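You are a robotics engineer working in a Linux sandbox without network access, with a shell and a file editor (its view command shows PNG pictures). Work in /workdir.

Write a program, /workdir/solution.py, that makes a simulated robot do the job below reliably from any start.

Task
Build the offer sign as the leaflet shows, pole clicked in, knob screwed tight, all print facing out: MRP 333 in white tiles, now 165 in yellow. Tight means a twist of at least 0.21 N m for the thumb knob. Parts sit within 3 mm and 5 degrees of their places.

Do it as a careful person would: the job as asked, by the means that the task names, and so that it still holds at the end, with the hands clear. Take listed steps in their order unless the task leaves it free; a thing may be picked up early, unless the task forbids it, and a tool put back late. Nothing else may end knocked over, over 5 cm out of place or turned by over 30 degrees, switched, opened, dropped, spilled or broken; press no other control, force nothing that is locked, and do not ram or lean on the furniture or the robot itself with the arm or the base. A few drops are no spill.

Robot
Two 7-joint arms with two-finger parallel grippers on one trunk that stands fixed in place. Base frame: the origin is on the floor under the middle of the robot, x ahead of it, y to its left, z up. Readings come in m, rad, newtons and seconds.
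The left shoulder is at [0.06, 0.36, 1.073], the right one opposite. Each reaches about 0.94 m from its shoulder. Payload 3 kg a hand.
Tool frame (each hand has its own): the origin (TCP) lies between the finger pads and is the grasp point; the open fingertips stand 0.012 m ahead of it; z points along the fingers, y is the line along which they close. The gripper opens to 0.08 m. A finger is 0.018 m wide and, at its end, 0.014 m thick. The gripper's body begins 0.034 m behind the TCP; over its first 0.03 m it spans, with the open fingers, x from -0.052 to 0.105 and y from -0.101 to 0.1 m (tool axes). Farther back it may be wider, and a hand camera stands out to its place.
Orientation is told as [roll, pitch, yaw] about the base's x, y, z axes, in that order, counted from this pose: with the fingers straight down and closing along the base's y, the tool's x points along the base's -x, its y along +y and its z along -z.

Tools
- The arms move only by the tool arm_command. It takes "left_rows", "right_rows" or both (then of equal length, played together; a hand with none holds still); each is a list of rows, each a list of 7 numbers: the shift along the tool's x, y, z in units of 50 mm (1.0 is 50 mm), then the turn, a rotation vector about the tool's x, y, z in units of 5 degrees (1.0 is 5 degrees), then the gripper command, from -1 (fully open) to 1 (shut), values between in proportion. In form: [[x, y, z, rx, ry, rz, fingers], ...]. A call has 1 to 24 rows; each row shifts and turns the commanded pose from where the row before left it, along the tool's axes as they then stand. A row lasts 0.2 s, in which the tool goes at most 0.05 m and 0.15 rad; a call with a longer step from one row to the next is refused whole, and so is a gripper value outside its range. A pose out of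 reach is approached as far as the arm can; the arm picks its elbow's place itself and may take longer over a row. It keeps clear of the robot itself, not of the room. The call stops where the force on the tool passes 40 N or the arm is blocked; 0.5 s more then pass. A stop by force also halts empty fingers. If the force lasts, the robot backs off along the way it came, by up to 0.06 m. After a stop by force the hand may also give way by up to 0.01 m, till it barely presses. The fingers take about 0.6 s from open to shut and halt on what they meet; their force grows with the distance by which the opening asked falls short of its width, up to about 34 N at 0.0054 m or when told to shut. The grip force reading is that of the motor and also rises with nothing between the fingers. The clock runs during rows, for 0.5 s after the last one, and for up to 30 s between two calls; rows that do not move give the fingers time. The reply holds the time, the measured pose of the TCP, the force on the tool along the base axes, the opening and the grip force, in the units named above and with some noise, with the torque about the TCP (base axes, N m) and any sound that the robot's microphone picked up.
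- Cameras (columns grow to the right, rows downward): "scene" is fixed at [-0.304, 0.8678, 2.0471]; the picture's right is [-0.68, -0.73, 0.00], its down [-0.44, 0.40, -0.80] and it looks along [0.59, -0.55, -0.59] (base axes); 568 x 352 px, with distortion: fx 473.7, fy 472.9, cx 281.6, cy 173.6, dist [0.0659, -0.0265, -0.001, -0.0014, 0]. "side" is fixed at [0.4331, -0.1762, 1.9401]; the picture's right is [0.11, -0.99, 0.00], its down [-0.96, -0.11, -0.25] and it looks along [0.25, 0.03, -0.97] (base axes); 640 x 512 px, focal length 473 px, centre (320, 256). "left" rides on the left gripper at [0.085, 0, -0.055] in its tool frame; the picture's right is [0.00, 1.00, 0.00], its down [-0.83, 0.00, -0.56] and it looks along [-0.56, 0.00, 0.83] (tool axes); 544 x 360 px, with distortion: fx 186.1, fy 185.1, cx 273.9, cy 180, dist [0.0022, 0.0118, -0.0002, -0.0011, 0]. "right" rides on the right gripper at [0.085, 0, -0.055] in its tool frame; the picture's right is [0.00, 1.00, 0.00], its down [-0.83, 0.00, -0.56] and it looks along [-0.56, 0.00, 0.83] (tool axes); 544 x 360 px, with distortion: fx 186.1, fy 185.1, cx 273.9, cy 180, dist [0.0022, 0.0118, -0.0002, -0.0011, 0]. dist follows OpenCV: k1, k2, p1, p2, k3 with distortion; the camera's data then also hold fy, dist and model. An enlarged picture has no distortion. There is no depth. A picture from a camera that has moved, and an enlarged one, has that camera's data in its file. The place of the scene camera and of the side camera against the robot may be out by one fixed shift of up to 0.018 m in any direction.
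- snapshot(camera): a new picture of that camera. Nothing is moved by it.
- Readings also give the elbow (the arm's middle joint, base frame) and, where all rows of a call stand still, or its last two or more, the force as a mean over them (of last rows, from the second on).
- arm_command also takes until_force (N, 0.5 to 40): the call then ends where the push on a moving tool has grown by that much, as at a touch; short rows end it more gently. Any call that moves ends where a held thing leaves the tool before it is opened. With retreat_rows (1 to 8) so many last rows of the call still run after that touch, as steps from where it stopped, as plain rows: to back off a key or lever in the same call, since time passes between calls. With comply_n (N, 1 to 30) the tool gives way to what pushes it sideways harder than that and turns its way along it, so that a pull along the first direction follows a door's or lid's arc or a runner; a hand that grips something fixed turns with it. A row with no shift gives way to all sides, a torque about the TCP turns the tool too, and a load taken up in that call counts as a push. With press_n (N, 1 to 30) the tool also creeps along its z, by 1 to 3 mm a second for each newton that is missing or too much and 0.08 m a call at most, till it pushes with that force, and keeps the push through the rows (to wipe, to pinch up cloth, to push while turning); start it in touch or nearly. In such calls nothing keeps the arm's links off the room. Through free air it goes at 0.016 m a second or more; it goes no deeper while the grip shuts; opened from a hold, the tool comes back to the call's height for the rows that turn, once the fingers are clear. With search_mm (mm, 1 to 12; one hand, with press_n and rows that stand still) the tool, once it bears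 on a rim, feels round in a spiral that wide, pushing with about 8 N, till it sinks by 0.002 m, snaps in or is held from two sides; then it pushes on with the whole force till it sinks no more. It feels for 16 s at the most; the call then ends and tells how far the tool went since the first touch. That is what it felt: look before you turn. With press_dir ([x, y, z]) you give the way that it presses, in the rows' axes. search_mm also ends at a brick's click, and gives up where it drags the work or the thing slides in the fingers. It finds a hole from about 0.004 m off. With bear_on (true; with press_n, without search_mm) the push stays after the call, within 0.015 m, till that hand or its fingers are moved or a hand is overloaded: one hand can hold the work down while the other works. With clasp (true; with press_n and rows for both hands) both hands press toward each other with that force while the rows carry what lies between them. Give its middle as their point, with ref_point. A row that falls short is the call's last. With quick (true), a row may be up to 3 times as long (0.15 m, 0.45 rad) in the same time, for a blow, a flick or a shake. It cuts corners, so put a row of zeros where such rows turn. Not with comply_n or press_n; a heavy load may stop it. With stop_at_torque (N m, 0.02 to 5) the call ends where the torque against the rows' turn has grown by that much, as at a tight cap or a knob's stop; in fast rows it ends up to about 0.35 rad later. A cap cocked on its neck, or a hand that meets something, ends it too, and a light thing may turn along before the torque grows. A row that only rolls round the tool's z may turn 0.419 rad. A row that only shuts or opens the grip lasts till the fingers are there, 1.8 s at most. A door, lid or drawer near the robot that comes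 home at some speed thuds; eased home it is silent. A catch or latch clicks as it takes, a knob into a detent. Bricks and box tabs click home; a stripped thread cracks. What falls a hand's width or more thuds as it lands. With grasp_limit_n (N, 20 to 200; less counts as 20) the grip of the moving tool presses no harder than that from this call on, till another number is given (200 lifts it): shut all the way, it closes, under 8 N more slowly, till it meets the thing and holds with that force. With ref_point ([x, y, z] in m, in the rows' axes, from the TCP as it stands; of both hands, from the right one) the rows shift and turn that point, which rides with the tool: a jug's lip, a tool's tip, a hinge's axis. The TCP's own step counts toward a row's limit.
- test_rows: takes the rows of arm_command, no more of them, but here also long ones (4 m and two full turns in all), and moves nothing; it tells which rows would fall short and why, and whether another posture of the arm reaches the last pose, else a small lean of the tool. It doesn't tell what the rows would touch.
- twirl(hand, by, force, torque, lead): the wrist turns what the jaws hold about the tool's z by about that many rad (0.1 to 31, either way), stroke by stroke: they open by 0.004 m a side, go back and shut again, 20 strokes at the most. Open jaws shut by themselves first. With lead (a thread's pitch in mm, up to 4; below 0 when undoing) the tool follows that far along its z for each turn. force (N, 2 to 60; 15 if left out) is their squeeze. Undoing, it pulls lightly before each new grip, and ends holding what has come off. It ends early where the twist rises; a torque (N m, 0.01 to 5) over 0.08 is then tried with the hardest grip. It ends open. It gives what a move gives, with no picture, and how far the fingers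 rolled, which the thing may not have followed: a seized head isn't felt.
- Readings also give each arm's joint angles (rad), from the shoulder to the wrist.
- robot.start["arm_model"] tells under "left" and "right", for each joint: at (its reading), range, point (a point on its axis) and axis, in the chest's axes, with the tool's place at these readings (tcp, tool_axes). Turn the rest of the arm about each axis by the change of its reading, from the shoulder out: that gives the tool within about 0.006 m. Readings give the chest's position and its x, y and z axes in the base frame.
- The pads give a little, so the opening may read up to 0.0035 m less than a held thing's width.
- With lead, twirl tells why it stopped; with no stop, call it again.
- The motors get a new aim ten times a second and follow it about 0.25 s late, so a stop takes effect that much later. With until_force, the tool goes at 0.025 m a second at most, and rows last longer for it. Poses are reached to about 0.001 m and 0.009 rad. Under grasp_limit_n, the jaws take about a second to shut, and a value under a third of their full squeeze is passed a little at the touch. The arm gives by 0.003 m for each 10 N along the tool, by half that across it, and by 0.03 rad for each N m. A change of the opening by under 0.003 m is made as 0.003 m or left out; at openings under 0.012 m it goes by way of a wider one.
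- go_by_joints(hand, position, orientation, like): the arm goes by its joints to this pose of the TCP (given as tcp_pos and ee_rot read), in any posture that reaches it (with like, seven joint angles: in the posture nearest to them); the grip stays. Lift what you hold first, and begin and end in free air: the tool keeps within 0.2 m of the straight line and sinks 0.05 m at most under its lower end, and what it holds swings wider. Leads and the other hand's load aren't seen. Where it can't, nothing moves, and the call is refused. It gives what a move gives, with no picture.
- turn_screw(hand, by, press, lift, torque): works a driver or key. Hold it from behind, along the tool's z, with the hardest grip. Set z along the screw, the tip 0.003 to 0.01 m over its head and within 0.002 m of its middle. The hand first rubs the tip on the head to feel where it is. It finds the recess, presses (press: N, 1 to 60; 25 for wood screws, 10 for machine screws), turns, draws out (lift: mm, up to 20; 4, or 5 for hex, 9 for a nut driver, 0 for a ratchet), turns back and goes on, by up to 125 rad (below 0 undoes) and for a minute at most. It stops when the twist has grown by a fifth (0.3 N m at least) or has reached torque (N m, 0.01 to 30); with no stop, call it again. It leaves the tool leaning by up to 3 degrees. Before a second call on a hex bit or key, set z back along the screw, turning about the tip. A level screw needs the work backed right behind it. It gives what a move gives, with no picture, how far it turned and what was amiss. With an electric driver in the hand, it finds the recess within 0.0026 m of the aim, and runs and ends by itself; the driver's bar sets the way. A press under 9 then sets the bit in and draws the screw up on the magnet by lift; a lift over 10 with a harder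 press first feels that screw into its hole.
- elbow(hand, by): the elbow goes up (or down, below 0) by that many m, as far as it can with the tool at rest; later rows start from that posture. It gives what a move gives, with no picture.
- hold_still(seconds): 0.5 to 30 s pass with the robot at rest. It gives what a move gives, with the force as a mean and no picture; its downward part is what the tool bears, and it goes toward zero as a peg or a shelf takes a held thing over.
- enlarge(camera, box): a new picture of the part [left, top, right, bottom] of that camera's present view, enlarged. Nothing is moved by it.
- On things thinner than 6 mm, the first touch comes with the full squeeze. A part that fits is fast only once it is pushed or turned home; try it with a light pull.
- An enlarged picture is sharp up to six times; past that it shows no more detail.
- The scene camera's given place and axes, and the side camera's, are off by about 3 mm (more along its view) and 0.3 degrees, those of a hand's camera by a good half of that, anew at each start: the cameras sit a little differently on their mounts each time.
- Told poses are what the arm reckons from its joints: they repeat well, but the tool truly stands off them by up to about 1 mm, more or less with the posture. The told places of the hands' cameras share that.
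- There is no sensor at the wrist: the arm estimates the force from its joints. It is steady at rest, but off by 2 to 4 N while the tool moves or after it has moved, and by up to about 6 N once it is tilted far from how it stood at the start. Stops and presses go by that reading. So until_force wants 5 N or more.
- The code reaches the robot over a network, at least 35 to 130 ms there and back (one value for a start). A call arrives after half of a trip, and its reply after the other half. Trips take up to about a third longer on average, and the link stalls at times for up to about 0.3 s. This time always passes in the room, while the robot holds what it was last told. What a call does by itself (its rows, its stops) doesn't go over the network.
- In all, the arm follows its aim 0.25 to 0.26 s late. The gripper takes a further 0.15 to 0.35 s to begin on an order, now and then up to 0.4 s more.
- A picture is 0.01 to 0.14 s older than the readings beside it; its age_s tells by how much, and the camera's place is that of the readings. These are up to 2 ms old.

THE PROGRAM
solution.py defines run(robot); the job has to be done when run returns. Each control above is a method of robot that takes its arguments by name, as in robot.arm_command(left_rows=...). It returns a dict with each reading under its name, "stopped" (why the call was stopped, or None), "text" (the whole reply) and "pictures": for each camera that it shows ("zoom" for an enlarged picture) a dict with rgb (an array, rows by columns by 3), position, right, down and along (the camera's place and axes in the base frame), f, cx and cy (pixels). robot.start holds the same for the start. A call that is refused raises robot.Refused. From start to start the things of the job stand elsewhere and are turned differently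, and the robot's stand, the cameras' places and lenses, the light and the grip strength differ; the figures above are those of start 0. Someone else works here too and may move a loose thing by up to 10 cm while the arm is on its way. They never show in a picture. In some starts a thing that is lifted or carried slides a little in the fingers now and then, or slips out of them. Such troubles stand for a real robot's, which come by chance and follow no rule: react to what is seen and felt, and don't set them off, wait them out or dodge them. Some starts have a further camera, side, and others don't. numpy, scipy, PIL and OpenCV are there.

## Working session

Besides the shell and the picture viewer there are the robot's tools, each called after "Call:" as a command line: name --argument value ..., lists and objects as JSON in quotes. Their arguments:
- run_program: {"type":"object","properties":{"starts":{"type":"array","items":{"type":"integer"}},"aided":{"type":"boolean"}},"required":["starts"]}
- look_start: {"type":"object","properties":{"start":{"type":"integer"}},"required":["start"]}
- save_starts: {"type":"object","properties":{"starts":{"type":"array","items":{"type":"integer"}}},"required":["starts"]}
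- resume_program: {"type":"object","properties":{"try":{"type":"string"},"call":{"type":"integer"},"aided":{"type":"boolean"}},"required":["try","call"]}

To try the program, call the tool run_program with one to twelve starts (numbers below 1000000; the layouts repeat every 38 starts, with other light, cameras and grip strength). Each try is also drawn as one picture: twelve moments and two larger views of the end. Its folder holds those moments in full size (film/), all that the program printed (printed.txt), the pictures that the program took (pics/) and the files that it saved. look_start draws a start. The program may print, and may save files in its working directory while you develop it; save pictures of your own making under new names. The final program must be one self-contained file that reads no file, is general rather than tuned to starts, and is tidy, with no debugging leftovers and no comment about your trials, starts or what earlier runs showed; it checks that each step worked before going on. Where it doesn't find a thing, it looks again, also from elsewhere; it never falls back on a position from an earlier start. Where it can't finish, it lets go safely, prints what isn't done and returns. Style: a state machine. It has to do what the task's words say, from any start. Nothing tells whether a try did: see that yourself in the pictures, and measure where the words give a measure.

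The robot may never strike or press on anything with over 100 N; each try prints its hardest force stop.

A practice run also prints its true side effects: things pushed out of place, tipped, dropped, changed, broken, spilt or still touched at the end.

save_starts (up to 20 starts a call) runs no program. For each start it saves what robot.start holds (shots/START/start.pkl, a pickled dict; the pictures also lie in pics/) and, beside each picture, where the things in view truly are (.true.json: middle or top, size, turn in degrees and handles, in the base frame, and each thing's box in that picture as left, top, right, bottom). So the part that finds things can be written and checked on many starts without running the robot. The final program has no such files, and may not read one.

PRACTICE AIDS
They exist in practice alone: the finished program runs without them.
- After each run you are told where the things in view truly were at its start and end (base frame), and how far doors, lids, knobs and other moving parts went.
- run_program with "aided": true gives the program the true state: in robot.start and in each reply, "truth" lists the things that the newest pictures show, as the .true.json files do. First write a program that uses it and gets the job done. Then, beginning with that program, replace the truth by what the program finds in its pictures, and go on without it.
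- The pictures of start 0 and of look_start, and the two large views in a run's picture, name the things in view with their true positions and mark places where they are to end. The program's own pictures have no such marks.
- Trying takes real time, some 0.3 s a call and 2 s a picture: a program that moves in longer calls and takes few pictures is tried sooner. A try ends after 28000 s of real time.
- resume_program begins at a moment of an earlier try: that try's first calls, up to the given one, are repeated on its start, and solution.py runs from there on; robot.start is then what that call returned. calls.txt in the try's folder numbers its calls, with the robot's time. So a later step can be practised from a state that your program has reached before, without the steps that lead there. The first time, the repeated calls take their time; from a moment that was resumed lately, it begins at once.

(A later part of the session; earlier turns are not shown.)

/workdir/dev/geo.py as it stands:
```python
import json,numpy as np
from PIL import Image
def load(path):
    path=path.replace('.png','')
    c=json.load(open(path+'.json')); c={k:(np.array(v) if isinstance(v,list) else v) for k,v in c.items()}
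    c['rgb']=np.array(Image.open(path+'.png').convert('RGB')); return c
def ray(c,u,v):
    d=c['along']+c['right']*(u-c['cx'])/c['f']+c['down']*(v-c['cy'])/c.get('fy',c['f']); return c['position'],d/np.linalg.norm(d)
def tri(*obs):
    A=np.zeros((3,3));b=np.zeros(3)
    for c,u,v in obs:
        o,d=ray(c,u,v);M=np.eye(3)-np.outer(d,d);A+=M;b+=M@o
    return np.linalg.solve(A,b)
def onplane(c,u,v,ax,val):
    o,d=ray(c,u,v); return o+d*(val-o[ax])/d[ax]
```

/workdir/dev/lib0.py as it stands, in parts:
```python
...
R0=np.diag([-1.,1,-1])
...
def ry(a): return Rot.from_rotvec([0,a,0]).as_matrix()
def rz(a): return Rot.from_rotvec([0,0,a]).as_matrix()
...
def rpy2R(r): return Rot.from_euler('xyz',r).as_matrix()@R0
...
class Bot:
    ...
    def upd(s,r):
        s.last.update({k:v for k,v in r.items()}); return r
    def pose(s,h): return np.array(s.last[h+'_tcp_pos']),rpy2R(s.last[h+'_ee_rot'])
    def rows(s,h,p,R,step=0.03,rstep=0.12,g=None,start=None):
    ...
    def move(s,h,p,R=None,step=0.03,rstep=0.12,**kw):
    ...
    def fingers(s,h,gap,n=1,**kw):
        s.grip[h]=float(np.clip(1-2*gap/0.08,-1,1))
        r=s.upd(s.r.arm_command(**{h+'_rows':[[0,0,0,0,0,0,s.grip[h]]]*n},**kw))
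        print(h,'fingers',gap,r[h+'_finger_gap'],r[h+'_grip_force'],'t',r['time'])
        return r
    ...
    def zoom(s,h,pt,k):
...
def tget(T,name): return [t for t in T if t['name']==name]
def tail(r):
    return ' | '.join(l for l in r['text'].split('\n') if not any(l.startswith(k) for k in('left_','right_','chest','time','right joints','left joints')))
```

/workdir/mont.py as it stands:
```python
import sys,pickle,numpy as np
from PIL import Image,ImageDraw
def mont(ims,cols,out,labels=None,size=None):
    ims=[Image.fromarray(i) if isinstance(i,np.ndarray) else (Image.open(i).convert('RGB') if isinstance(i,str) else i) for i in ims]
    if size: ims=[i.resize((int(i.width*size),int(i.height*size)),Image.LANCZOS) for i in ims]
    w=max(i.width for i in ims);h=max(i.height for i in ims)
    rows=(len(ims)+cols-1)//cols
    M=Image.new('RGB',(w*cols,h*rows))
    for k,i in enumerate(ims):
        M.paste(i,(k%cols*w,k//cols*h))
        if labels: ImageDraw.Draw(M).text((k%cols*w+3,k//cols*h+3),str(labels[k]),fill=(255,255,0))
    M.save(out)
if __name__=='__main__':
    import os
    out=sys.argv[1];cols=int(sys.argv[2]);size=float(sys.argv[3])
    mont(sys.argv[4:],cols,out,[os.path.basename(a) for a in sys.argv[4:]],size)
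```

View /workdir/v/b.png

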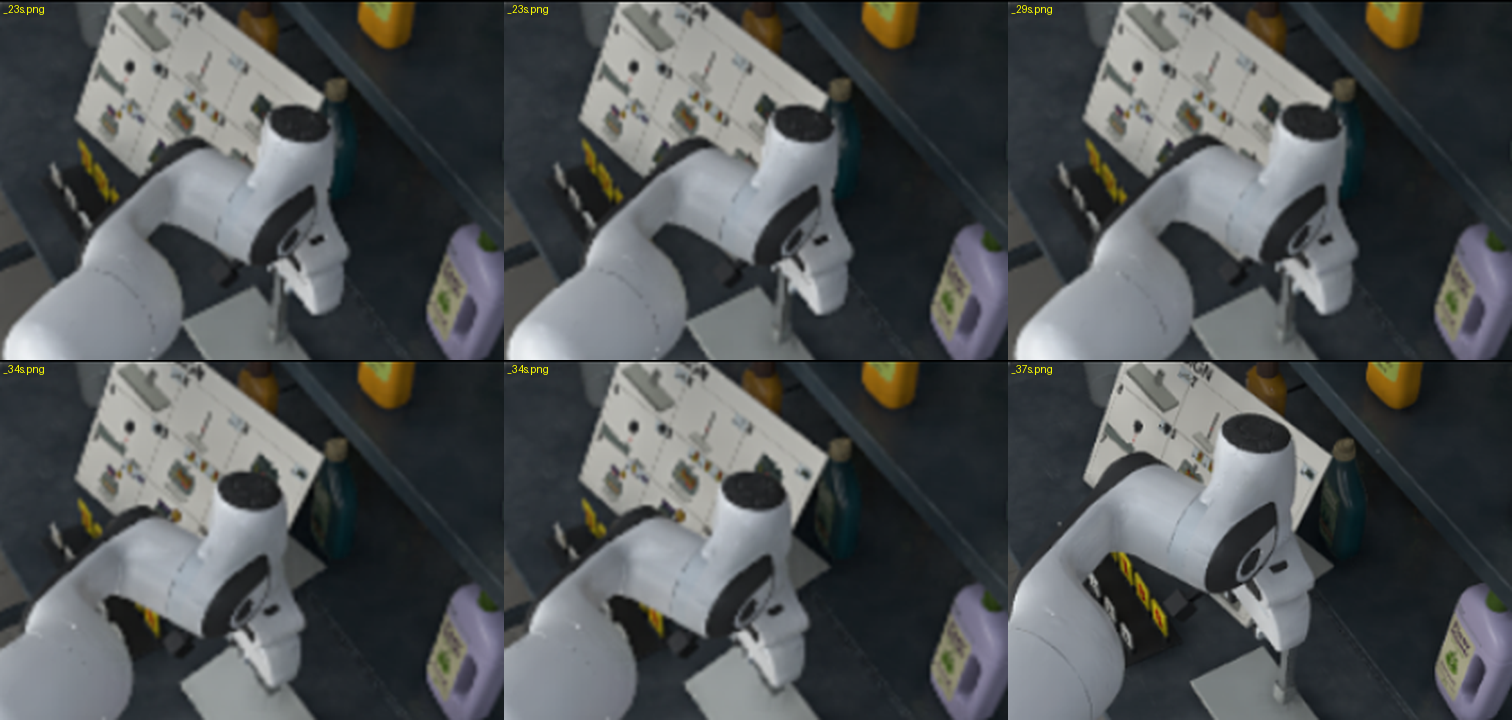

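```bash
cd /workdir
cat >> dev/lib0.py <<'E'
def rel(b,h,d,step=0.004,**kw):
    p,R=b.pose(h); return b.move(h,p+np.array(d),R,step=step,**kw)
def show(robot,*names):
    T=robot.snapshot(camera='side')['truth']+robot.snapshot(camera='scene')['truth']
    for n in names:
        t=tget(T,n); print(n,[(x['centre'],x['yaw'],x['tilt']) for x in t[:1]])
    return T
E
cat > dev/e4.py <<'E'
def run(robot):
    b=Bot(robot); T=robot.start['truth']; h='right'
    pole=np.array(tget(T,'sign pole')[0]['centre']); f=tget(T,'sign foot')[0]; fr=tget(T,'sign frame')[0]; knob=np.array(tget(T,'thumb knob')[0]['centre'])
    a=(f['yaw']+90)*D; sock=np.array(f['centre'])+rz(a)@[0.042,0,0]
    b.move('left',[0.45,0.40,1.15],R0)
    b.fingers(h,0.05)
    R=rz(a)@ry(-15*D)@R0
    b.move(h,[sock[0],sock[1],1.12],R)
    b.move(h,[sock[0],sock[1],0.908],R)
    b.fingers(h,0)
    for i in range(3): rel(b,h,[-0.025,0,0],step=0.006)
    p,R=b.pose(h); b.move(h,p,rz(5*D)@R,rstep=0.02)
    print(b.last['right_torque'])
    b.fingers(h,0.05)
    p,R=b.pose(h)
    b.move(h,p+[0,0,0.25],R)
    show(robot,'sign foot')
    a+=5*D; sock=p
    b.move(h,[pole[0],pole[1],1.14],R0)
    b.move(h,[pole[0],pole[1],1.04],R0)
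    b.fingers(h,0)
    b.move(h,[pole[0],pole[1],1.10],R0,step=0.01)
    b.move(h,[pole[0],pole[1],1.18],R0)
    R=rz(a)@R0
    b.move(h,[sock[0],sock[1],1.18],R)
    b.move(h,[sock[0],sock[1],1.09],R)
    b.zoom(h,[sock[0],sock[1],0.924],6)
    b.move(h,[sock[0],sock[1],1.046],R,step=0.004,until_force=10)
    r=b.upd(robot.arm_command(right_rows=[[0,0,0,0,0,0,1]]*24,press_n=30)); print(tail(r),r['right_wrist_force'],r['right_tcp_pos'],r['time'])
    r=b.upd(robot.hold_still(seconds=0.5)); print(tail(r),r['right_wrist_force'],r['right_tcp_pos'])
    b.fingers(h,0.05)
    rel(b,h,[0,0,0.1],0.03)
    show(robot,'sign foot','sign pole')
    sl=np.array(fr['centre'])+[0.031,0,0]
    b.move(h,[sl[0],sl[1],1.14],R0)
    b.move(h,[sl[0],sl[1],0.995],R0)
    b.fingers(h,0)
    b.move(h,[sl[0],sl[1],1.19],R0,step=0.02)
    r=robot.hold_still(seconds=1); print(r['right_wrist_force'],r['right_torque'])
    show(robot,'sign frame')
    robot.snapshot(camera=h)
    b.move(h,[sock[0],sock[1],1.19],R)
    b.move(h,[sock[0],sock[1],1.12],R)
    robot.snapshot(camera=h)
    r=b.move(h,[sock[0],sock[1],1.045],R,step=0.004,until_force=10)
    b.fingers(h,0.05)
    rel(b,h,[0,0,0.1],0.03)
    show(robot,'sign foot','sign pole','sign frame')
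    b.move(h,[knob[0],knob[1],1.14],R0)
    b.move(h,[knob[0],knob[1],0.894],R0)
    b.fingers(h,0)
    b.move(h,[knob[0],knob[1],1.0],R0)
    b.zoom(h,[knob[0],knob[1],1.0],4)
    b.move(h,[0.70,-0.3,1.13],R0)
    b.move(h,[sock[0],sock[1],1.13],R)
    b.move(h,[sock[0],sock[1],1.095],R)
    b.zoom(h,[sock[0],sock[1],1.07],4)
E
cat dev/lib0.py dev/e4.py > solution.py
```

```text
(no output)
```

Call:
run_program --starts '[21]' --aided true

```text
start 21: the program ran to its end; ended at 82 s after 53 calls; force stops 0; side effects: sg knob is still touched; picture: runs/009_start21/film.png
truly, at the start (base frame, m): sign foot middle [0.67, -0.077, 0.9], turned -89.0 degrees; sign frame middle [0.664, -0.303, 0.944], turned -90.0 degrees; name plate middle [0.545, -0.255, 0.906], turned -90.0 degrees; offer disc middle [0.565, -0.365, 0.929], turned -90.0 degrees; white number three tile middle [0.552, 0.349, 0.905], turned -90.0 degrees; white number three tile middle [0.552, 0.235, 0.905], turned -90.0 degrees; white number three tile middle [0.552, 0.121, 0.905], turned -90.0 degrees; yellow number one tile middle [0.608, 0.235, 0.914], turned -90.0 degrees; yellow number six tile middle [0.608, 0.121, 0.914], turned -90.0 degrees; yellow number five tile middle [0.608, 0.349, 0.914], turned -90.0 degrees; sign pole middle [0.7, -0.443, 0.974], turned -90.0 degrees; thumb knob middle [0.806, -0.387, 0.888], turned -6.0 degrees; yellow number seven tile middle [0.608, 0.292, 0.914], turned -90.0 degrees; sign parts holder middle [0.62, -0.325, 0.895], turned -90.0 degrees; white number eight tile middle [0.552, 0.292, 0.905], turned -90.0 degrees; price card middle [0.866, 0.339, 1.214], turned -90.0 degrees
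truly, at the end (base frame, m): sign foot middle [0.605, -0.078, 0.9], turned -87.0 degrees; sign frame middle [0.62, -0.078, 0.944], turned -84.0 degrees; name plate middle [0.545, -0.255, 0.906], turned -90.0 degrees; offer disc middle [0.565, -0.365, 0.929], turned -90.0 degrees; white number three tile middle [0.552, 0.349, 0.905], turned -90.0 degrees; white number three tile middle [0.552, 0.235, 0.905], turned -90.0 degrees; white number three tile middle [0.552, 0.121, 0.905], turned -90.0 degrees; yellow number one tile middle [0.608, 0.235, 0.914], turned -90.0 degrees; yellow number six tile middle [0.608, 0.121, 0.914], turned -90.0 degrees; yellow number five tile middle [0.608, 0.349, 0.914], turned -90.0 degrees; sign pole middle [0.754, -0.092, 0.89], turned -93.0 degrees; thumb knob middle [0.64, -0.075, 1.09], turned 0.0 degrees; white number eight tile middle [0.552, 0.292, 0.905], turned -90.0 degrees; yellow number seven tile middle [0.608, 0.292, 0.914], turned -90.0 degrees; sponge middle [0.785, -0.26, 0.892]; yellow number eight tile middle [0.608, 0.178, 0.914], turned -90.0 degrees
truly, parts that move: spray bottle trigger turns from 0 (shut) to 20 (open) degrees: -0 at the start, -0 to -0 on the way, -0 at the end
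0.3 0.5 2.4] rot [ 0.31 -0.26 -0.1 ] F [0.1, -1.1, -1.0] t 32.6
right move [ 0.6388 -0.0754  1.09  ] err [-0.9 -0.5  1. ] rot [-0.13  0.16 -0.1 ] F [-0.3, 0.1, 0.7] t 34.0
STOP stopped in row 6 (right hand): the force on the tool changed by as much as was asked; the commanded pose now lies on the row's line, as far along as the tool got
right move [ 0.6388 -0.0754  1.046 ] err [-0.7  0.2 33.6] rot [-0.26  0.26 -0.1 ] F [-0.5, -0.3, 0.2] t 35.9
 [-0.6, -1.8, 31.1] [0.6403, -0.0751, 1.0794] 41.3
 [-0.5, -1.9, 31.1] [0.6404, -0.0751, 1.0794]
right fingers 0.05 0.0501 0.0 t 44.1
right move [ 0.6404 -0.0752  1.1792] err [ -1.   -0.6 -18.7] rot [-0.19  0.73 -0.  ] F [-0.3, -1.0, -0.3] t 45.6
sign foot [([0.605, -0.078, 0.9], -87.0, 0)]
sign pole [([0.754, -0.092, 0.89], -93.0, 94)]
right move [ 0.695 -0.303  1.14 ] err [ 1.3  0.5 -1.5] rot [0.4  0.17 0.57] F [-0.1, 0.4, -0.7] t 48.0
right move [ 0.695 -0.303  0.995] err [-0.  -0.3  1.9] rot [ 0.11 -0.23  0.  ] F [-1.3, -1.4, -0.5] t 50.3
right fingers 0 0.0238 30.4 t 52.8
right move [ 0.695 -0.303  1.19 ] err [-0.5  0.1 -1.9] rot [-0.    0.06  0.23] F [-0.3, -0.7, -1.3] t 55.5
[0.0, -0.4, -1.4] [0.13, 0.09, -0.26]
sign frame [([0.663, -0.303, 1.136], -90.0, 0)]
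right move [ 0.6388 -0.0754  1.19  ] err [1.6 0.7 1. ] rot [ 0.13 -0.1  -0.1 ] F [-0.6, -1.6, -1.6] t 59.8
right move [ 0.6388 -0.0754  1.12  ] err [-0.4 -0.8 -0.2] rot [ 0.13 -0.1  -0.1 ] F [-0.3, -0.7, -0.9] t 61.0
right move [ 0.6388 -0.0754  1.045 ] err [ 0.2 -0.9 -0.2] rot [-0.3   0.14 -0.1 ] F [0.1, 0.2, -1.8] t 65.4
right fingers 0.05 0.0501 0.1 t 66.6
right move [ 0.6391 -0.0762  1.1451] err [0. 0. 0.] rot [-0.01  0.06  0.  ] F [0.1, -0.9, -0.6] t 68.0
sign foot [([0.605, -0.078, 0.9], -87.0, 0)]
sign pole [([0.754, -0.092, 0.89], -93.0, 94)]
sign frame [([0.62, -0.078, 0.944], -84.0, 12)]
right move [ 0.806 -0.387  1.14 ] err [0.7 0.6 0.9] rot [-0.11 -0.11  0.4 ] F [-1.5, -0.1, 0.3] t 71.3
right move [ 0.806 -0.387  0.894] err [-0.3  0.1  0.1] rot [-0.23  0.11 -0.11] F [-0.1, 0.3, -0.2] t 73.7
right fingers 0 0.0277 30.1 t 74.9
right move [ 0.806 -0.387  1.   ] err [ 0.  -0.8  0.8] rot [ 0.29 -0.   -0.11] F [1.1, -0.9, -1.3] t 76.5
right move [ 0.7  -0.3   1.13] err [-0.1 -0.2 -1.5] rot [-0.17  0.11 -0.11] F [-0.6, -0.7, -0.5] t 78.5
right move [ 0.6388 -0.0754  1.13  ] err [-0.6  0.2  0.6] rot [0.1  0.13 0.3 ] F [-0.2, -0.8, -0.8] t 80.7
right move [ 0.6388 -0.0754  1.095 ] err [-0.1 -0.2  0.7] rot [ 0.11  0.01 -0.21] F [0.2, -0.5, -0.4] t 81.7
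```

```bash
cd /workdir; R=runs/009_start21; head -22 $R/printed.txt; python3 mont.py v/a.png 3 1 $(ls $R/pics/*zoom.png $R/pics/*right.png | grep -v 000_)
```

```text
left move [0.45 0.4  1.15] err [-0.2 -0.1  0.3] rot [-0.17 -0.11 -0.  ] F [0.8, 0.3, 1.0] t 2.0
right fingers 0.05 0.0501 0.1 t 3.2
right move [ 0.712  -0.0763  1.12  ] err [-0.2 -0.   0.2] rot [-0.17  0.1   0.04] F [0.9, 0.1, 0.7] t 5.8
right move [ 0.712  -0.0763  0.908 ] err [1.2 0.1 0.6] rot [ 0.33 -0.06  0.12] F [0.3, 0.3, 0.5] t 8.0
right fingers 0 0.0249 30.5 t 9.8
right move [ 0.6881 -0.0758  0.9085] err [ 1.5 -2.2 -1.5] rot [ 0.   -0.06 -0.29] F [5.4, -2.5, 0.3] t 11.4
right move [ 0.6646 -0.078   0.907 ] err [ 0.2  0.2 -0.4] rot [ 0.   -0.    0.06] F [8.3, -0.1, -0.1] t 13.0
right move [ 0.6398 -0.0778  0.9066] err [-0.1  0.6 -0.1] rot [0.11 0.06 0.14] F [6.4, 1.5, 0.5] t 14.6
right move [ 0.6397 -0.0772  0.9065] err [-1.6  1.3  0.1] rot [-0.13  0.22 -1.31] F [-1.3, 0.0, -0.6] t 16.2
[-0.05, 0.16, -0.7]
right fingers 0.05 0.0501 0.1 t 17.2
right move [ 0.6388 -0.0754  1.1584] err [-1.2 -0.5 -0.5] rot [-0.01  0.11 -0.11] F [0.9, 0.6, -0.9] t 19.7
sign foot [([0.605, -0.078, 0.9], -87.0, 0)]
right move [ 0.7   -0.443  1.14 ] err [ 0.  -0.3 -0.3] rot [0.4  0.   0.23] F [-0.4, 0.6, -0.5] t 23.1
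right move [ 0.7   -0.443  1.04 ] err [ 0.6 -0.8  0.3] rot [-0.   -0.52 -0.29] F [0.1, -0.1, 0.8] t 24.5
right fingers 0 0.016 29.8 t 26.2
right move [ 0.7   -0.443  1.1  ] err [ 0.3 -0.6 -0.1] rot [-0.11  0.11  0.23] F [0.1, -0.6, -1.1] t 28.2
right move [ 0.7   -0.443  1.18 ] err [-0.5 -0.3 -1. ] rot [-0.11  0.   -0.29] F [-1.1, -0.5, -1.0] t 29.4
right move [ 0.6388 -0.0754  1.18  ] err [0.3 0.5 2.4] rot [ 0.31 -0.26 -0.1 ] F [0.1, -1.1, -1.0] t 32.6
right move [ 0.6388 -0.0754  1.09  ] err [-0.9 -0.5  1. ] rot [-0.13  0.16 -0.1 ] F [-0.3, 0.1, 0.7] t 34.0
STOP stopped in row 6 (right hand): the force on the tool changed by as much as was asked; the commanded pose now lies on the row's line, as far along as the tool got
right move [ 0.6388 -0.0754  1.046 ] err [-0.7  0.2 33.6] rot [-0.26  0.26 -0.1 ] F [-0.5, -0.3, 0.2] t 35.9
```

View /workdir/v/a.png

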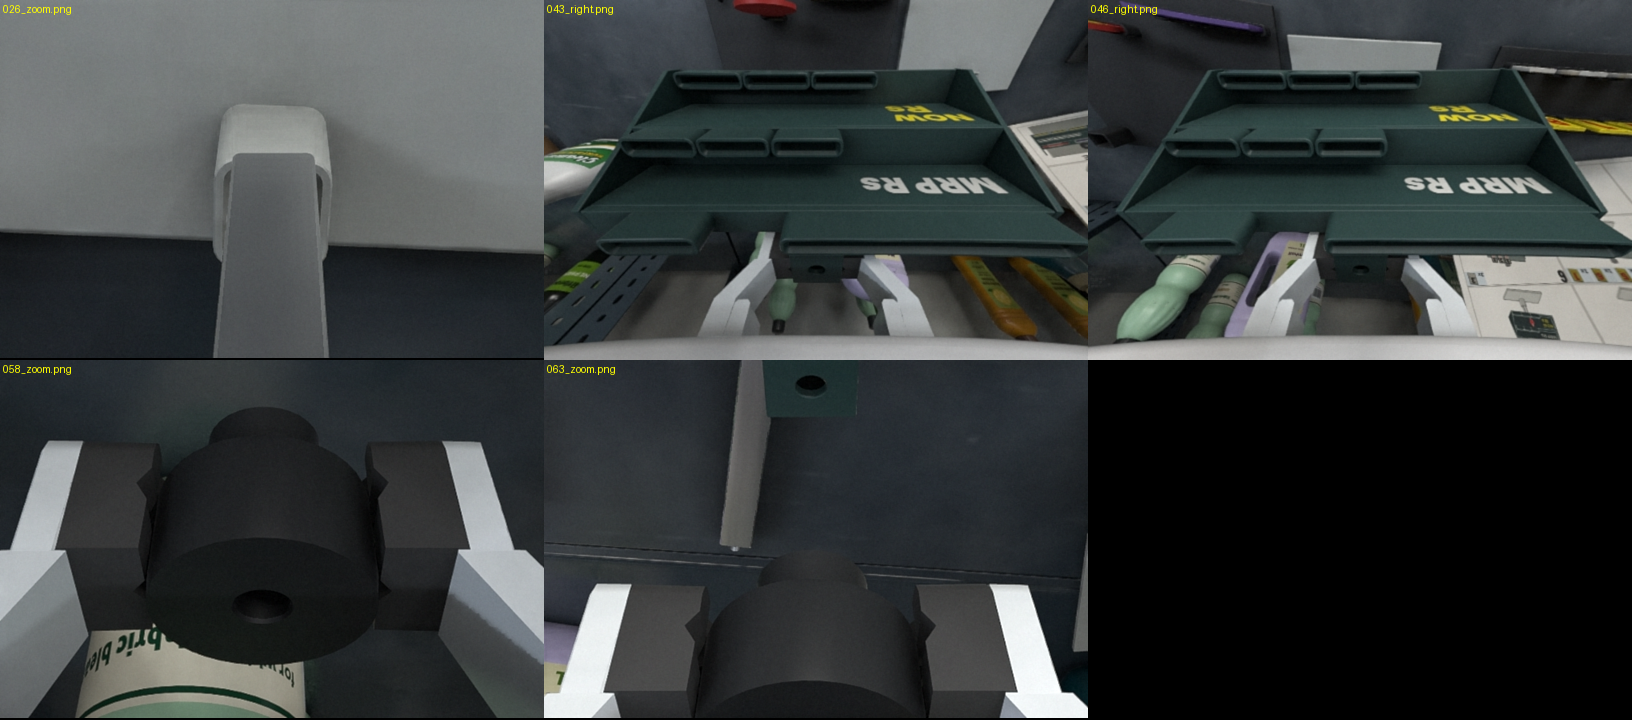

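```bash
cd /workdir
cat > dev/e5.py <<'E'
def run(robot):
    b=Bot(robot)
    for g in (0.08,0.05,0.03,0.01):
        b.fingers('right',g)
        if g==0.08:
            robot.enlarge(camera='right',box=[0,0,544,360])
            robot.enlarge(camera='right',box=[138,180,410,360])
            robot.enlarge(camera='right',box=[140,215,240,305]); robot.enlarge(camera='right',box=[308,215,408,305])
        elif g==0.05: robot.enlarge(camera='right',box=[184,200,364,320])
        else: robot.enlarge(camera='right',box=[206,215,342,305])
    b.fingers('right',0.03)
    b.move('right',[0.5,-0.1,1.15],R0)
    Rl=rz(-90*D)@ry(-56*D)@R0
    b.move('left',[0.5,0.15,1.21],Rl)
    b.zoom('left',[0.48,-0.1,1.22],2); b.zoom('left',[0.48,-0.1,1.17],4)
    b.move('right',[0.5,-0.1,1.15],rz(90*D)@R0)
    b.zoom('left',[0.5,-0.1,1.22],2); b.zoom('left',[0.5,-0.1,1.17],6)
    b.move('right',[0.5,-0.1,1.15],rz(-90*D)@R0)
    b.zoom('left',[0.5,-0.1,1.22],2)
    b.move('left',[0.45,0.4,1.2],R0)
    b.move('right',[0.55,-0.3,1.15],R0)
    b.fingers('right',0.08)
    b.move('right',[0.53,-0.31,1.0],ry(-25*D)@R0)
    b.zoom('right',[0.555,-0.31,0.92],1.4); b.zoom('right',[0.565,-0.365,0.92],2.5)
    b.move('right',[0.56,-0.3,1.08],ry(-15*D)@R0)
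    b.zoom('right',[0.555,-0.31,0.92],2)
    b.move('right',[0.61,-0.3,1.02],ry(-30*D)@R0)
    b.zoom('right',[0.66,-0.3,0.94],1.6); b.zoom('right',[0.64,-0.35,0.92],3)
    b.move('right',[0.66,-0.3,1.08],ry(-10*D)@R0)
    b.zoom('right',[0.64,-0.35,0.94],3); b.zoom('right',[0.64,-0.25,0.94],3)
    b.move('right',[0.56,-0.3,1.1],R0)
    b.move('right',[0.555,-0.31,1.05],rz(-90*D)@R0)
    b.zoom('right',[0.555,-0.31,0.92],2)
    b.move('right',[0.6,-0.3,1.2],rz(180*D-0.01)@ry(30*D)@R0) if 0 else None
    robot.enlarge(camera='right',box=[0,0,544,360])
E
cat dev/lib0.py dev/e5.py > solution.py
```

```text
(no output)
```

Call:
run_program --starts '[21]'

```text
start 21: the program ran to its end; ended at 36 s after 40 calls; force stops 0; side effects: none; picture: runs/010_start21/film.png
truly, at the start (base frame, m): sign foot middle [0.67, -0.077, 0.9], turned -89.0 degrees; sign frame middle [0.664, -0.303, 0.944], turned -90.0 degrees; name plate middle [0.545, -0.255, 0.906], turned -90.0 degrees; offer disc middle [0.565, -0.365, 0.929], turned -90.0 degrees; white number three tile middle [0.552, 0.349, 0.905], turned -90.0 degrees; white number three tile middle [0.552, 0.235, 0.905], turned -90.0 degrees; white number three tile middle [0.552, 0.121, 0.905], turned -90.0 degrees; yellow number one tile middle [0.608, 0.235, 0.914], turned -90.0 degrees; yellow number six tile middle [0.608, 0.121, 0.914], turned -90.0 degrees; yellow number five tile middle [0.608, 0.349, 0.914], turned -90.0 degrees; sign pole middle [0.7, -0.443, 0.974], turned -90.0 degrees; thumb knob middle [0.806, -0.387, 0.888], turned -6.0 degrees; yellow number seven tile middle [0.608, 0.292, 0.914], turned -90.0 degrees; sign parts holder middle [0.62, -0.325, 0.895],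 turned -90.0 degrees; white number eight tile middle [0.552, 0.292, 0.905], turned -90.0 degrees; price card middle [0.866, 0.339, 1.214], turned -90.0 degrees
truly, at the end (base frame, m): sign foot middle [0.67, -0.077, 0.9], turned -89.0 degrees; sign frame middle [0.664, -0.303, 0.944], turned -90.0 degrees; name plate middle [0.545, -0.255, 0.906], turned -90.0 degrees; offer disc middle [0.565, -0.365, 0.929], turned -90.0 degrees; white number three tile middle [0.552, 0.349, 0.905], turned -90.0 degrees; white number three tile middle [0.552, 0.235, 0.905], turned -90.0 degrees; white number three tile middle [0.552, 0.121, 0.905], turned -90.0 degrees; yellow number one tile middle [0.608, 0.235, 0.914], turned -90.0 degrees; yellow number six tile middle [0.608, 0.121, 0.914], turned -90.0 degrees; yellow number five tile middle [0.608, 0.349, 0.914], turned -90.0 degrees; sign pole middle [0.7, -0.443, 0.974], turned -90.0 degrees; thumb knob middle [0.806, -0.387, 0.888], turned -6.0 degrees; sign parts holder middle [0.62, -0.325, 0.895], turned -90.0 degrees; white number eight tile middle [0.552, 0.292, 0.905], turned -90.0 degrees; sponge middle [0.785, -0.26, 0.892]; yellow number seven tile middle [0.608, 0.292, 0.914], turned -90.0 degrees
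right fingers 0.08 0.0801 0.0 t 0.8
right fingers 0.05 0.0501 0.0 t 2.4
right fingers 0.03 0.03 0.0 t 3.7
right fingers 0.01 0.0101 0.1 t 5.0
right fingers 0.03 0.03 0.0 t 6.2
right move [ 0.5  -0.1   1.15] err [-0.5  0.7  0.2] rot [-0.06  0.    0.  ] F [-0.2, -0.1, -0.3] t 8.1
left move [0.5  0.15 1.21] err [-0.1  0.3  0.3] rot [-0.21  0.13 -0.37] F [1.5, 0.3, 2.5] t 11.6
right move [ 0.5  -0.1   1.15] err [-0.3  0.2  0.2] rot [-0.23  0.11  0.01] F [-0.9, -0.5, -0.4] t 15.2
right move [ 0.5  -0.1   1.15] err [-0.2  0.8  0.3] rot [ 0.   -0.29  0.1 ] F [-0.7, -1.2, -0.6] t 22.6
left move [0.45 0.4  1.2 ] err [-0.2 -0.1 -0.1] rot [-0.11  0.11  0.29] F [2.4, -0.9, 0.4] t 26.4
right move [ 0.55 -0.3   1.15] err [-40.6 158.6  -0.3] rot [ 1.700e-01  3.000e-02 -7.191e+01] F [-0.3, -0.5, -0.5] t 28.0
right fingers 0.08 0.0798 0.1 t 29.6
right move [ 0.53 -0.31  1.  ] err [-21.5 169.1 149.9] rot [ 15.67  21.61 -70.7 ] F [0.0, -0.9, 0.0] t 30.4
right move [ 0.56 -0.3   1.08] err [-51.9 157.5  69.1] rot [  9.33  13.01 -70.85] F [-0.8, 0.0, -0.4] t 31.3
right move [ 0.61 -0.3   1.02] err [-103.3  158.2  128.2] rot [ 18.76  25.91 -69.63] F [-1.0, -0.4, 0.2] t 32.2
right move [ 0.66 -0.3   1.08] err [-153.7  157.2   68.2] rot [  6.33   8.6  -71.19] F [-0.5, -0.2, 0.0] t 33.2
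right move [ 0.56 -0.3   1.1 ] err [-54.1 156.3  48.2] rot [ 1.000e-01 -7.000e-02 -7.139e+01] F [-0.4, 0.1, 1.0] t 34.2
right move [ 0.555 -0.31   1.05 ] err [-30.1  96.   57.4] rot [0.15 0.3  9.9 ] F [0.5, -1.1, 0.2] t 35.5
```

```bash
cd /workdir; R=$(ls -d runs/* | tail -1); F=($(ls $R/pics/*.png | grep -v /000_)); python3 mont.py v/a.png 3 1 ${F[@]:0:12}; python3 mont.py v/b.png 3 1 ${F[@]:12:8}
```

```text
(no output)
```

View /workdir/v/a.png

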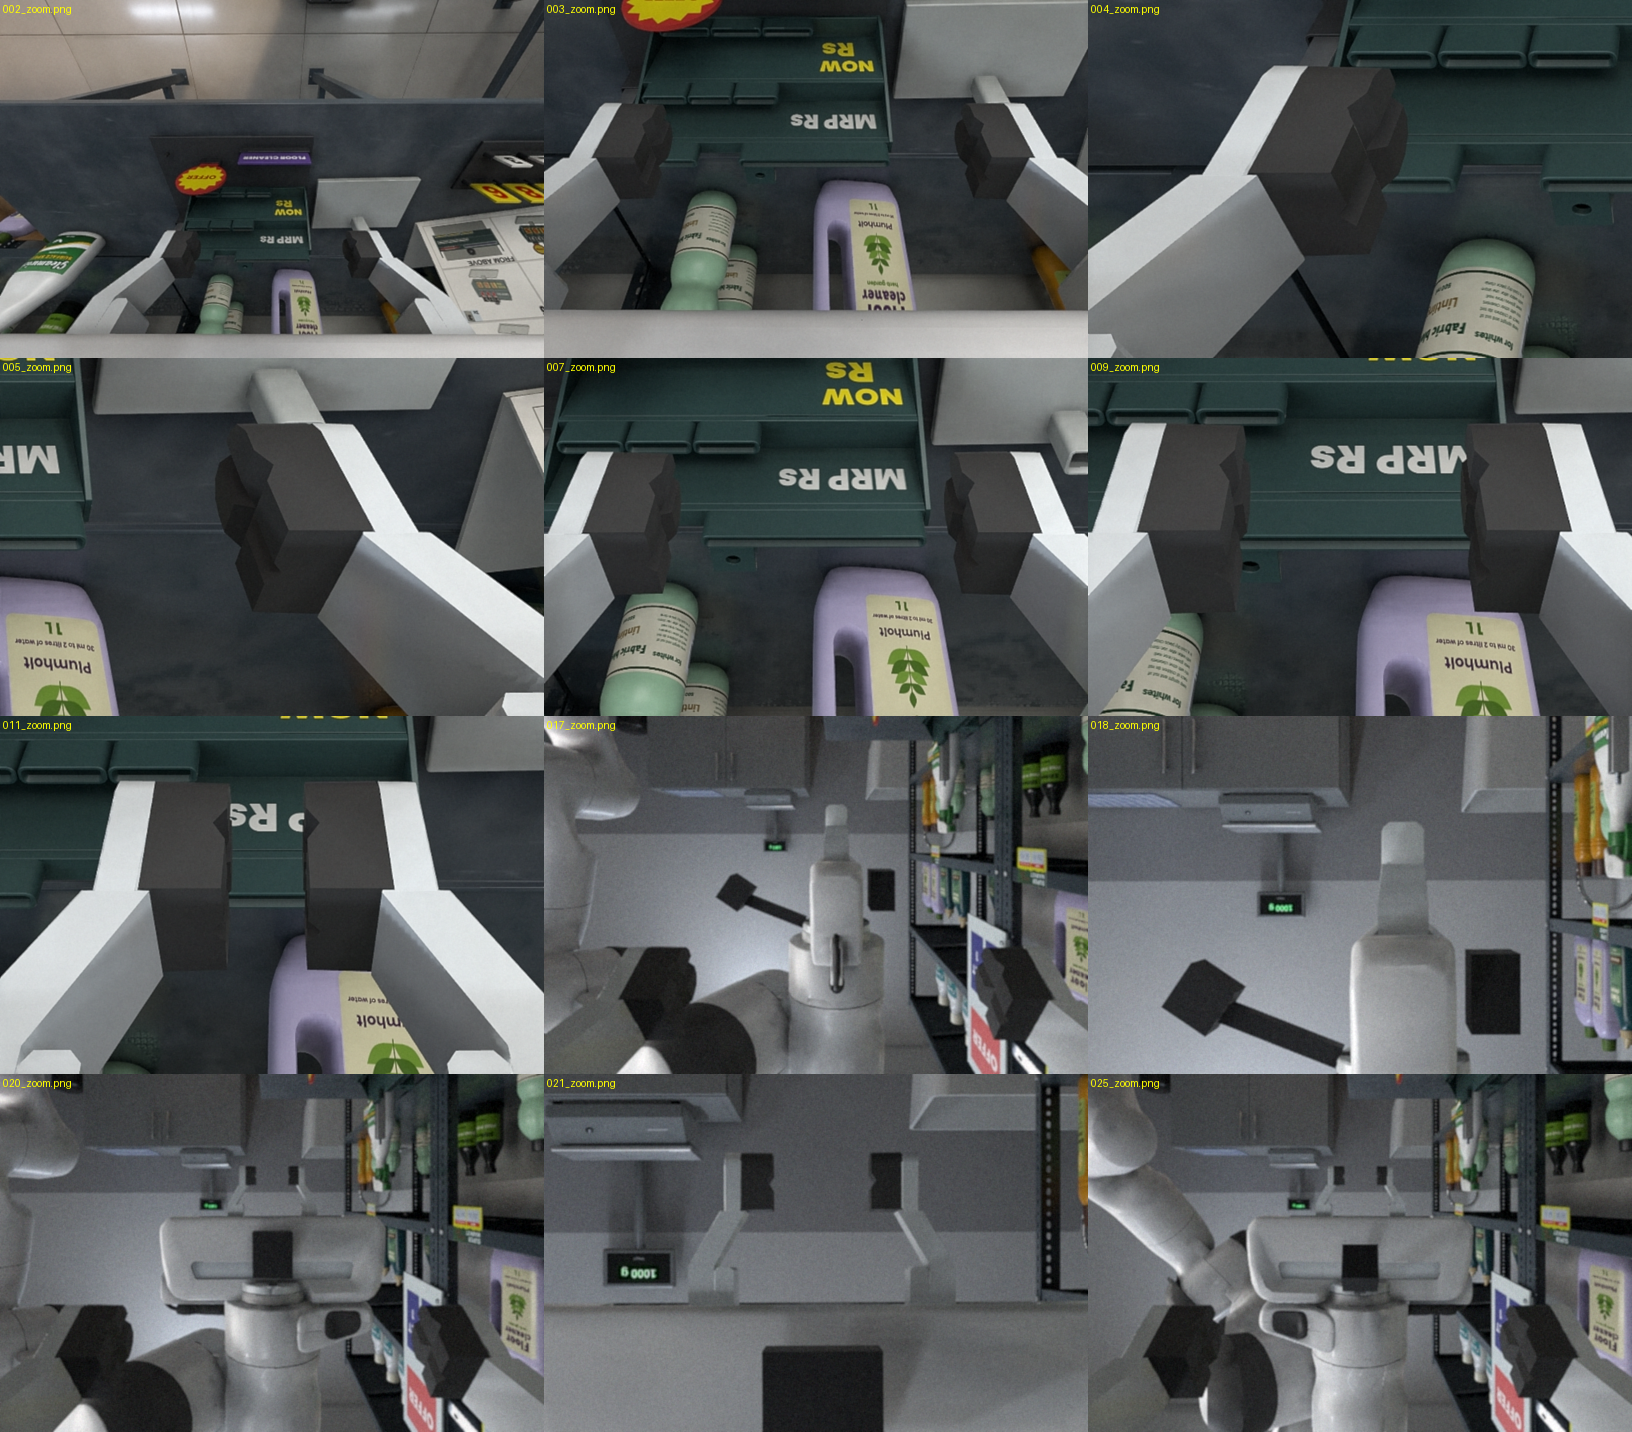

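View /workdir/v/b.png

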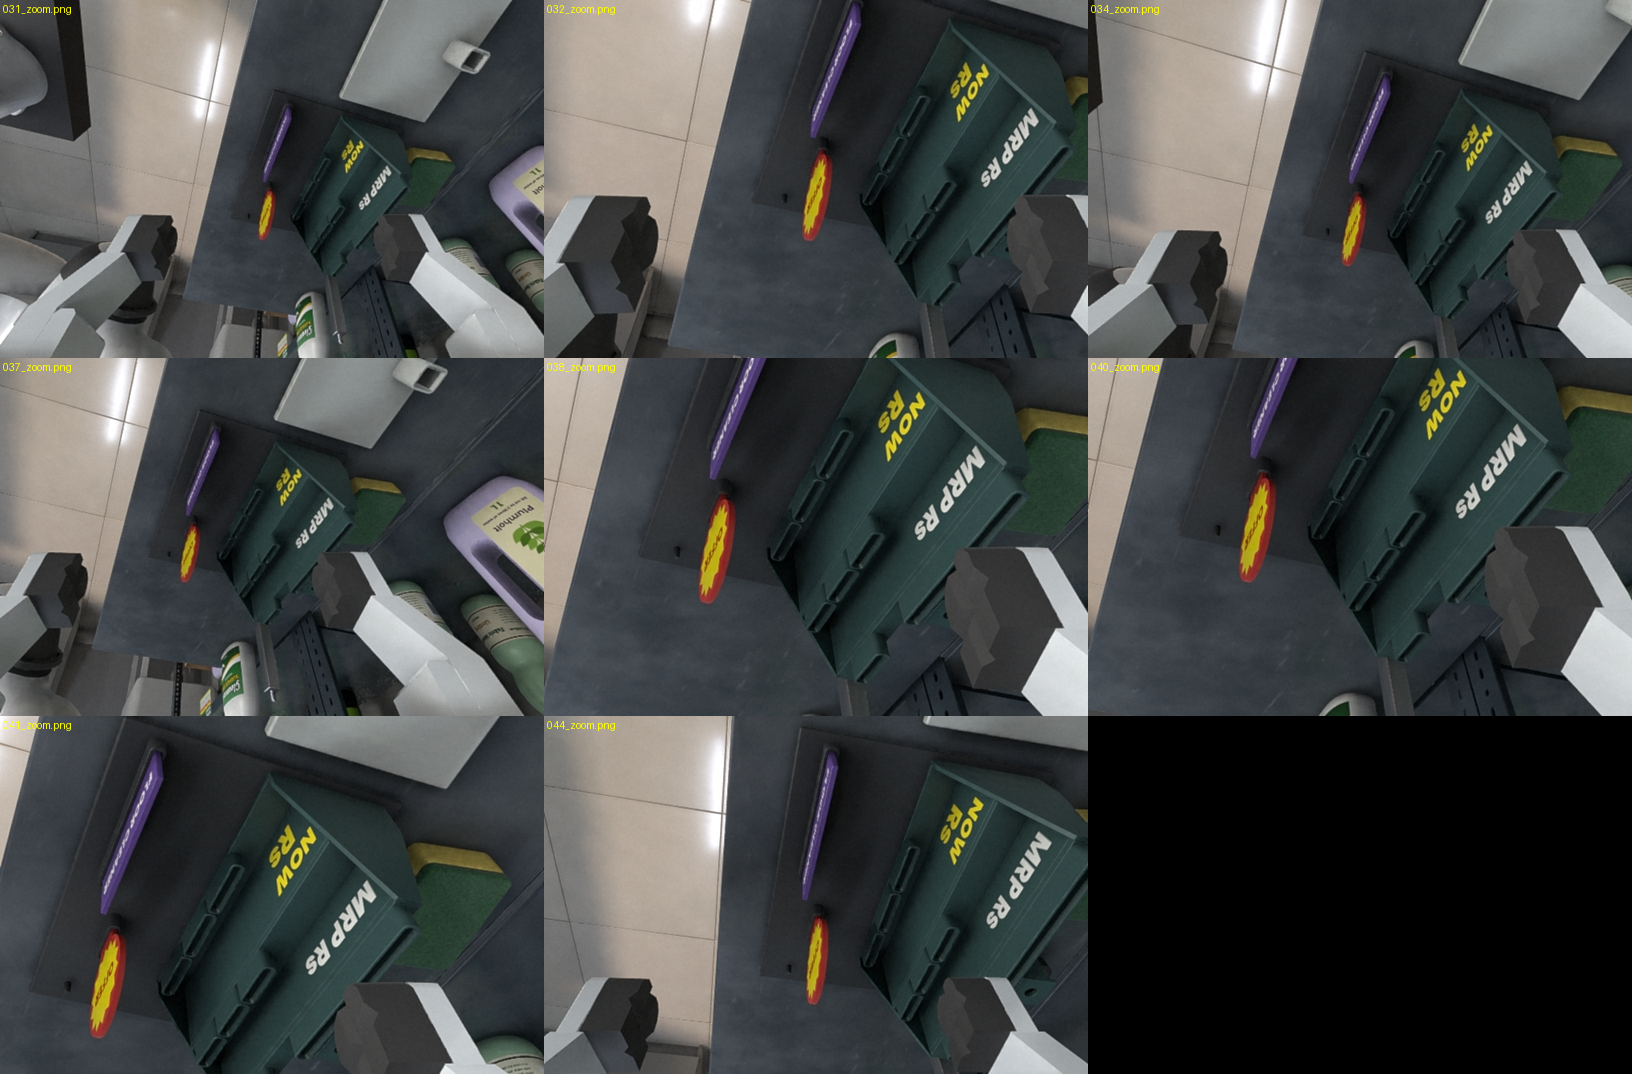

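```bash
cd /workdir
cat > /tmp/t.py <<'E'
import sys; sys.path.insert(0,'dev')
from geo import *
R='runs/010_start21/pics/'
c=load(R+'018_zoom'); t=np.array([0.5,-0.1,1.15])
def f(c,u,v,yy): 
    p=onplane(c,u,v,1,yy)-t; return np.round([-p[0]*1e3,-p[2]*1e3],1)
for n,q,yy in [('cam',(1162,1005),-0.086),('cam',(1202,960),-0.086),('cam',(1245,987),-0.086),('cam',(1205,1036),-0.086),('stalk',(1340,1055),-0.095),('block',(1470,950),-0.085),('block',(1520,950),-0.085),('block',(1520,1034),-0.085),('body',(1352,950),-0.01),('body',(1455,950),-0.01),('body',(1370,932),-0.005),('body',(1440,932),-0.005),('fing',(1381,830),-0.071),('fing',(1424,830),-0.071),('fingb',(1378,925),-0.06),('fingb',(1428,925),-0.06)]:
    print(n,f(c,q[0]-1088,q[1]-716,yy))
c=load(R+'017_zoom')
for n,q,yy in [('wrist',(790,960),-0.1),('wrist',(884,960),-0.1),('wrist',(790,936),-0.1)]: print(n,f(c,q[0]-544,q[1]-716,yy))
c=load(R+'021_zoom')
for n,q,yy in [('tip',(725,1154),-0.091),('tip',(741,1154),-0.091),('tip',(773,1154),-0.091),('padend',(773,1209),-0.091),('knee',(724,1212),-0.091),('mid',(695,1270),-0.091),('base',(689,1302),-0.091),('base',(739,1302),-0.091),('base',(739,1268),-0.091),('block',(763,1348),-0.048),('block',(882,1348),-0.048)]:
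    print(n,f(c,q[0]-544,q[1]-1074,yy))
c=load(R+'020_zoom')
for n,q,yy in [('body',(161,1225),-0.09),('body',(382,1225),-0.09),('body',(162,1300),-0.09),('handle',(368,1325),-0.07),('handle',(340,1305),-0.07),('handle',(340,1352),-0.07)]: print(n,f(c,q[0],q[1]-1074,yy))
# fingers in own camera
for name,gap,off,pts in [('011_zoom',0.01,(0,716),[(119,782),(156,782),(230,784),(140,887),(229,888),(94,890),(162,969),(227,970),(149,891),(345,782),(379,783),(415,783),(392,887),(438,890),(305,784),(305,888)])]:
    c=load(R+name); tcp=np.array(eval(open('runs/010_start21/printed.txt').read() and '[0,0,0]'))
    A=np.array([[0,1,0],[-0.8265,0,-0.563],[-0.563,0,0.8265]])
    c2=dict(c,position=np.array([0.085,0,-0.055]),right=A[0],down=A[1],along=A[2])
    print(c['f'],c.get('fy'),c['rgb'].shape)
    for q in pts: print(q,np.round(onplane(c2,q[0]-off[0],q[1]-off[1],0,0.009)*1000,1))
for n in ('002','003','004'): c=load(R+n+'_zoom'); print({k:(v.shape if k=='rgb' else v) for k,v in c.items() if k in('f','fy','cx','cy','rgb')})
E
python3 /tmp/t.py
```

```text
cam [107.  -67.3]
cam [ 89.  -47.3]
cam [ 69.8 -59.4]
cam [ 87.8 -81.3]
stalk [ 28.2 -91.8]
block [-30.7 -43.1]
block [-52.9 -43.1]
block [-52.9 -80.5]
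body [ 16.7 -37.7]
body [-18.6 -37.8]
body [ 10.3 -31.3]
body [-13.2 -31.4]
fing [8.4 9.1]
fing [-10.    9.1]
fingb [  9.4 -30.9]
fingb [-11.2 -31. ]
wrist [  43.  -128.8]
wrist [ -44.6 -128.9]
wrist [  42.9 -106.4]
tip [28.3 12.1]
tip [23.5 12. ]
tip [13.8 12. ]
padend [13.8 -4.6]
knee [28.6 -5.5]
mid [ 37.5 -23.1]
base [ 39.3 -32.8]
base [ 24.2 -32.8]
base [ 24.1 -22.5]
block [ 14.7 -43.3]
block [-16.8 -43.3]
body [ 99.6 -41.1]
body [-100.   -41.4]
body [  98.9 -108.9]
handle [ -82.1 -125.1]
handle [ -58.4 -108. ]
handle [ -58.3 -148. ]
740.2 None (358, 544, 3)
(119, 782) [  9.  -19.7   9.2]
(156, 782) [  9.  -14.9   9.2]
(230, 784) [ 9.  -5.3  8.9]
(140, 887) [  9.  -14.8  -5.7]
(229, 888) [ 9.  -4.7 -5.9]
(94, 890) [  9.  -19.9  -6.1]
(162, 969) [  9.  -11.2 -15. ]
(227, 970) [  9.   -4.5 -15.1]
(149, 891) [  9.  -13.7  -6.2]
(345, 782) [9.  9.6 9.2]
(379, 783) [ 9. 14.  9.]
(415, 783) [ 9.  18.6  9. ]
(392, 887) [ 9.  13.6 -5.7]
(438, 890) [ 9.  18.8 -6.1]
(305, 784) [9.  4.4 8.9]
(305, 888) [ 9.   3.8 -5.9]
{'f': 186.6, 'cx': 272.5, 'cy': 179.0, 'rgb': (358, 544, 3)}
{'f': 372.9, 'cx': 271.1, 'cy': -0.1, 'rgb': (358, 544, 3)}
{'f': 739.5, 'cx': 602.9, 'cy': -139.2, 'rgb': (358, 544, 3)}
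```

```bash
cd /workdir
cat > /tmp/t.py <<'E'
import sys,pickle; sys.path.insert(0,'dev')
from lib0 import *
M=[]
for s in range(38):
    d=pickle.load(open(f'shots/{s}/start.pkl','rb'))
    for h in('left','right'):
        R=rpy2R(d[h+'_ee_rot']);p=np.array(d[h+'_tcp_pos']);c=d['pictures'][h]
        A=R.T@np.array([c['right'],c['down'],c['along']]).T
        N=np.array([[0,1,0],[-0.8265,0,-0.563],[-0.563,0,0.8265]]).T
        M.append([*(R.T@(c['position']-p)*1000),*(Rot.from_matrix(A@N.T).as_rotvec()/D),c['f'],c['cx'],c['cy']])
M=np.array(M); np.set_printoptions(precision=2,suppress=True,linewidth=150)
print(M[:6]);print(M.mean(0),M.std(0))
E
python3 /tmp/t.py; python3 - <<'E'
import pickle
for s in (0,1,2,3,7):
    d=pickle.load(open(f'/workdir/shots/{s}/start.pkl','rb')); print(d['pictures']['left']['dist'],d['pictures']['right']['dist'], d['arm_model']['left']['tcp'],d['left_tcp_pos'])
E
```

```text
[[ 84.6   -0.3  -54.9    0.02   0.     0.02 186.1  273.9  180.  ]
 [ 84.5   -0.9  -55.8    0.03  -0.02  -0.02 186.1  273.9  180.  ]
 [ 85.01  -0.43 -54.93  -0.04   0.05   0.08 186.1  273.9  180.  ]
 [ 85.7   -0.87 -55.7   -0.03   0.03  -0.03 186.1  273.9  180.  ]
 [ 84.5   -0.5  -54.9   -0.01   0.11  -0.   186.1  273.9  180.  ]
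 [ 84.9   -0.5  -55.9   -0.02   0.05   0.04 186.1  273.9  180.  ]]
[ 85.08  -0.02 -55.29  -0.01   0.04  -0.01 186.1  273.9  180.  ] [0.52 0.51 0.59 0.06 0.07 0.06 0.   0.   0.  ]
[ 0.0022  0.0118 -0.0002 -0.0011  0.    ] [ 0.0022  0.0118 -0.0002 -0.0011  0.    ] [0.5958, 0.2247, 0.0847] [0.5958, 0.2248, 1.1577]
[ 0.0022  0.0118 -0.0002 -0.0011  0.    ] [ 0.0022  0.0118 -0.0002 -0.0011  0.    ] [0.5517, 0.2113, 0.046] [0.5518, 0.2113, 1.119]
[ 0.0022  0.0118 -0.0002 -0.0011  0.    ] [ 0.0022  0.0118 -0.0002 -0.0011  0.    ] [0.5259, 0.3567, 0.0694] [0.5259, 0.3568, 1.1423]
[ 0.0022  0.0118 -0.0002 -0.0011  0.    ] [ 0.0022  0.0118 -0.0002 -0.0011  0.    ] [0.5814, 0.3064, 0.0753] [0.5812, 0.3063, 1.1484]
[ 0.0022  0.0118 -0.0002 -0.0011  0.    ] [ 0.0022  0.0118 -0.0002 -0.0011  0.    ] [0.4958, 0.3152, 0.0859] [0.4957, 0.3149, 1.1589]
```

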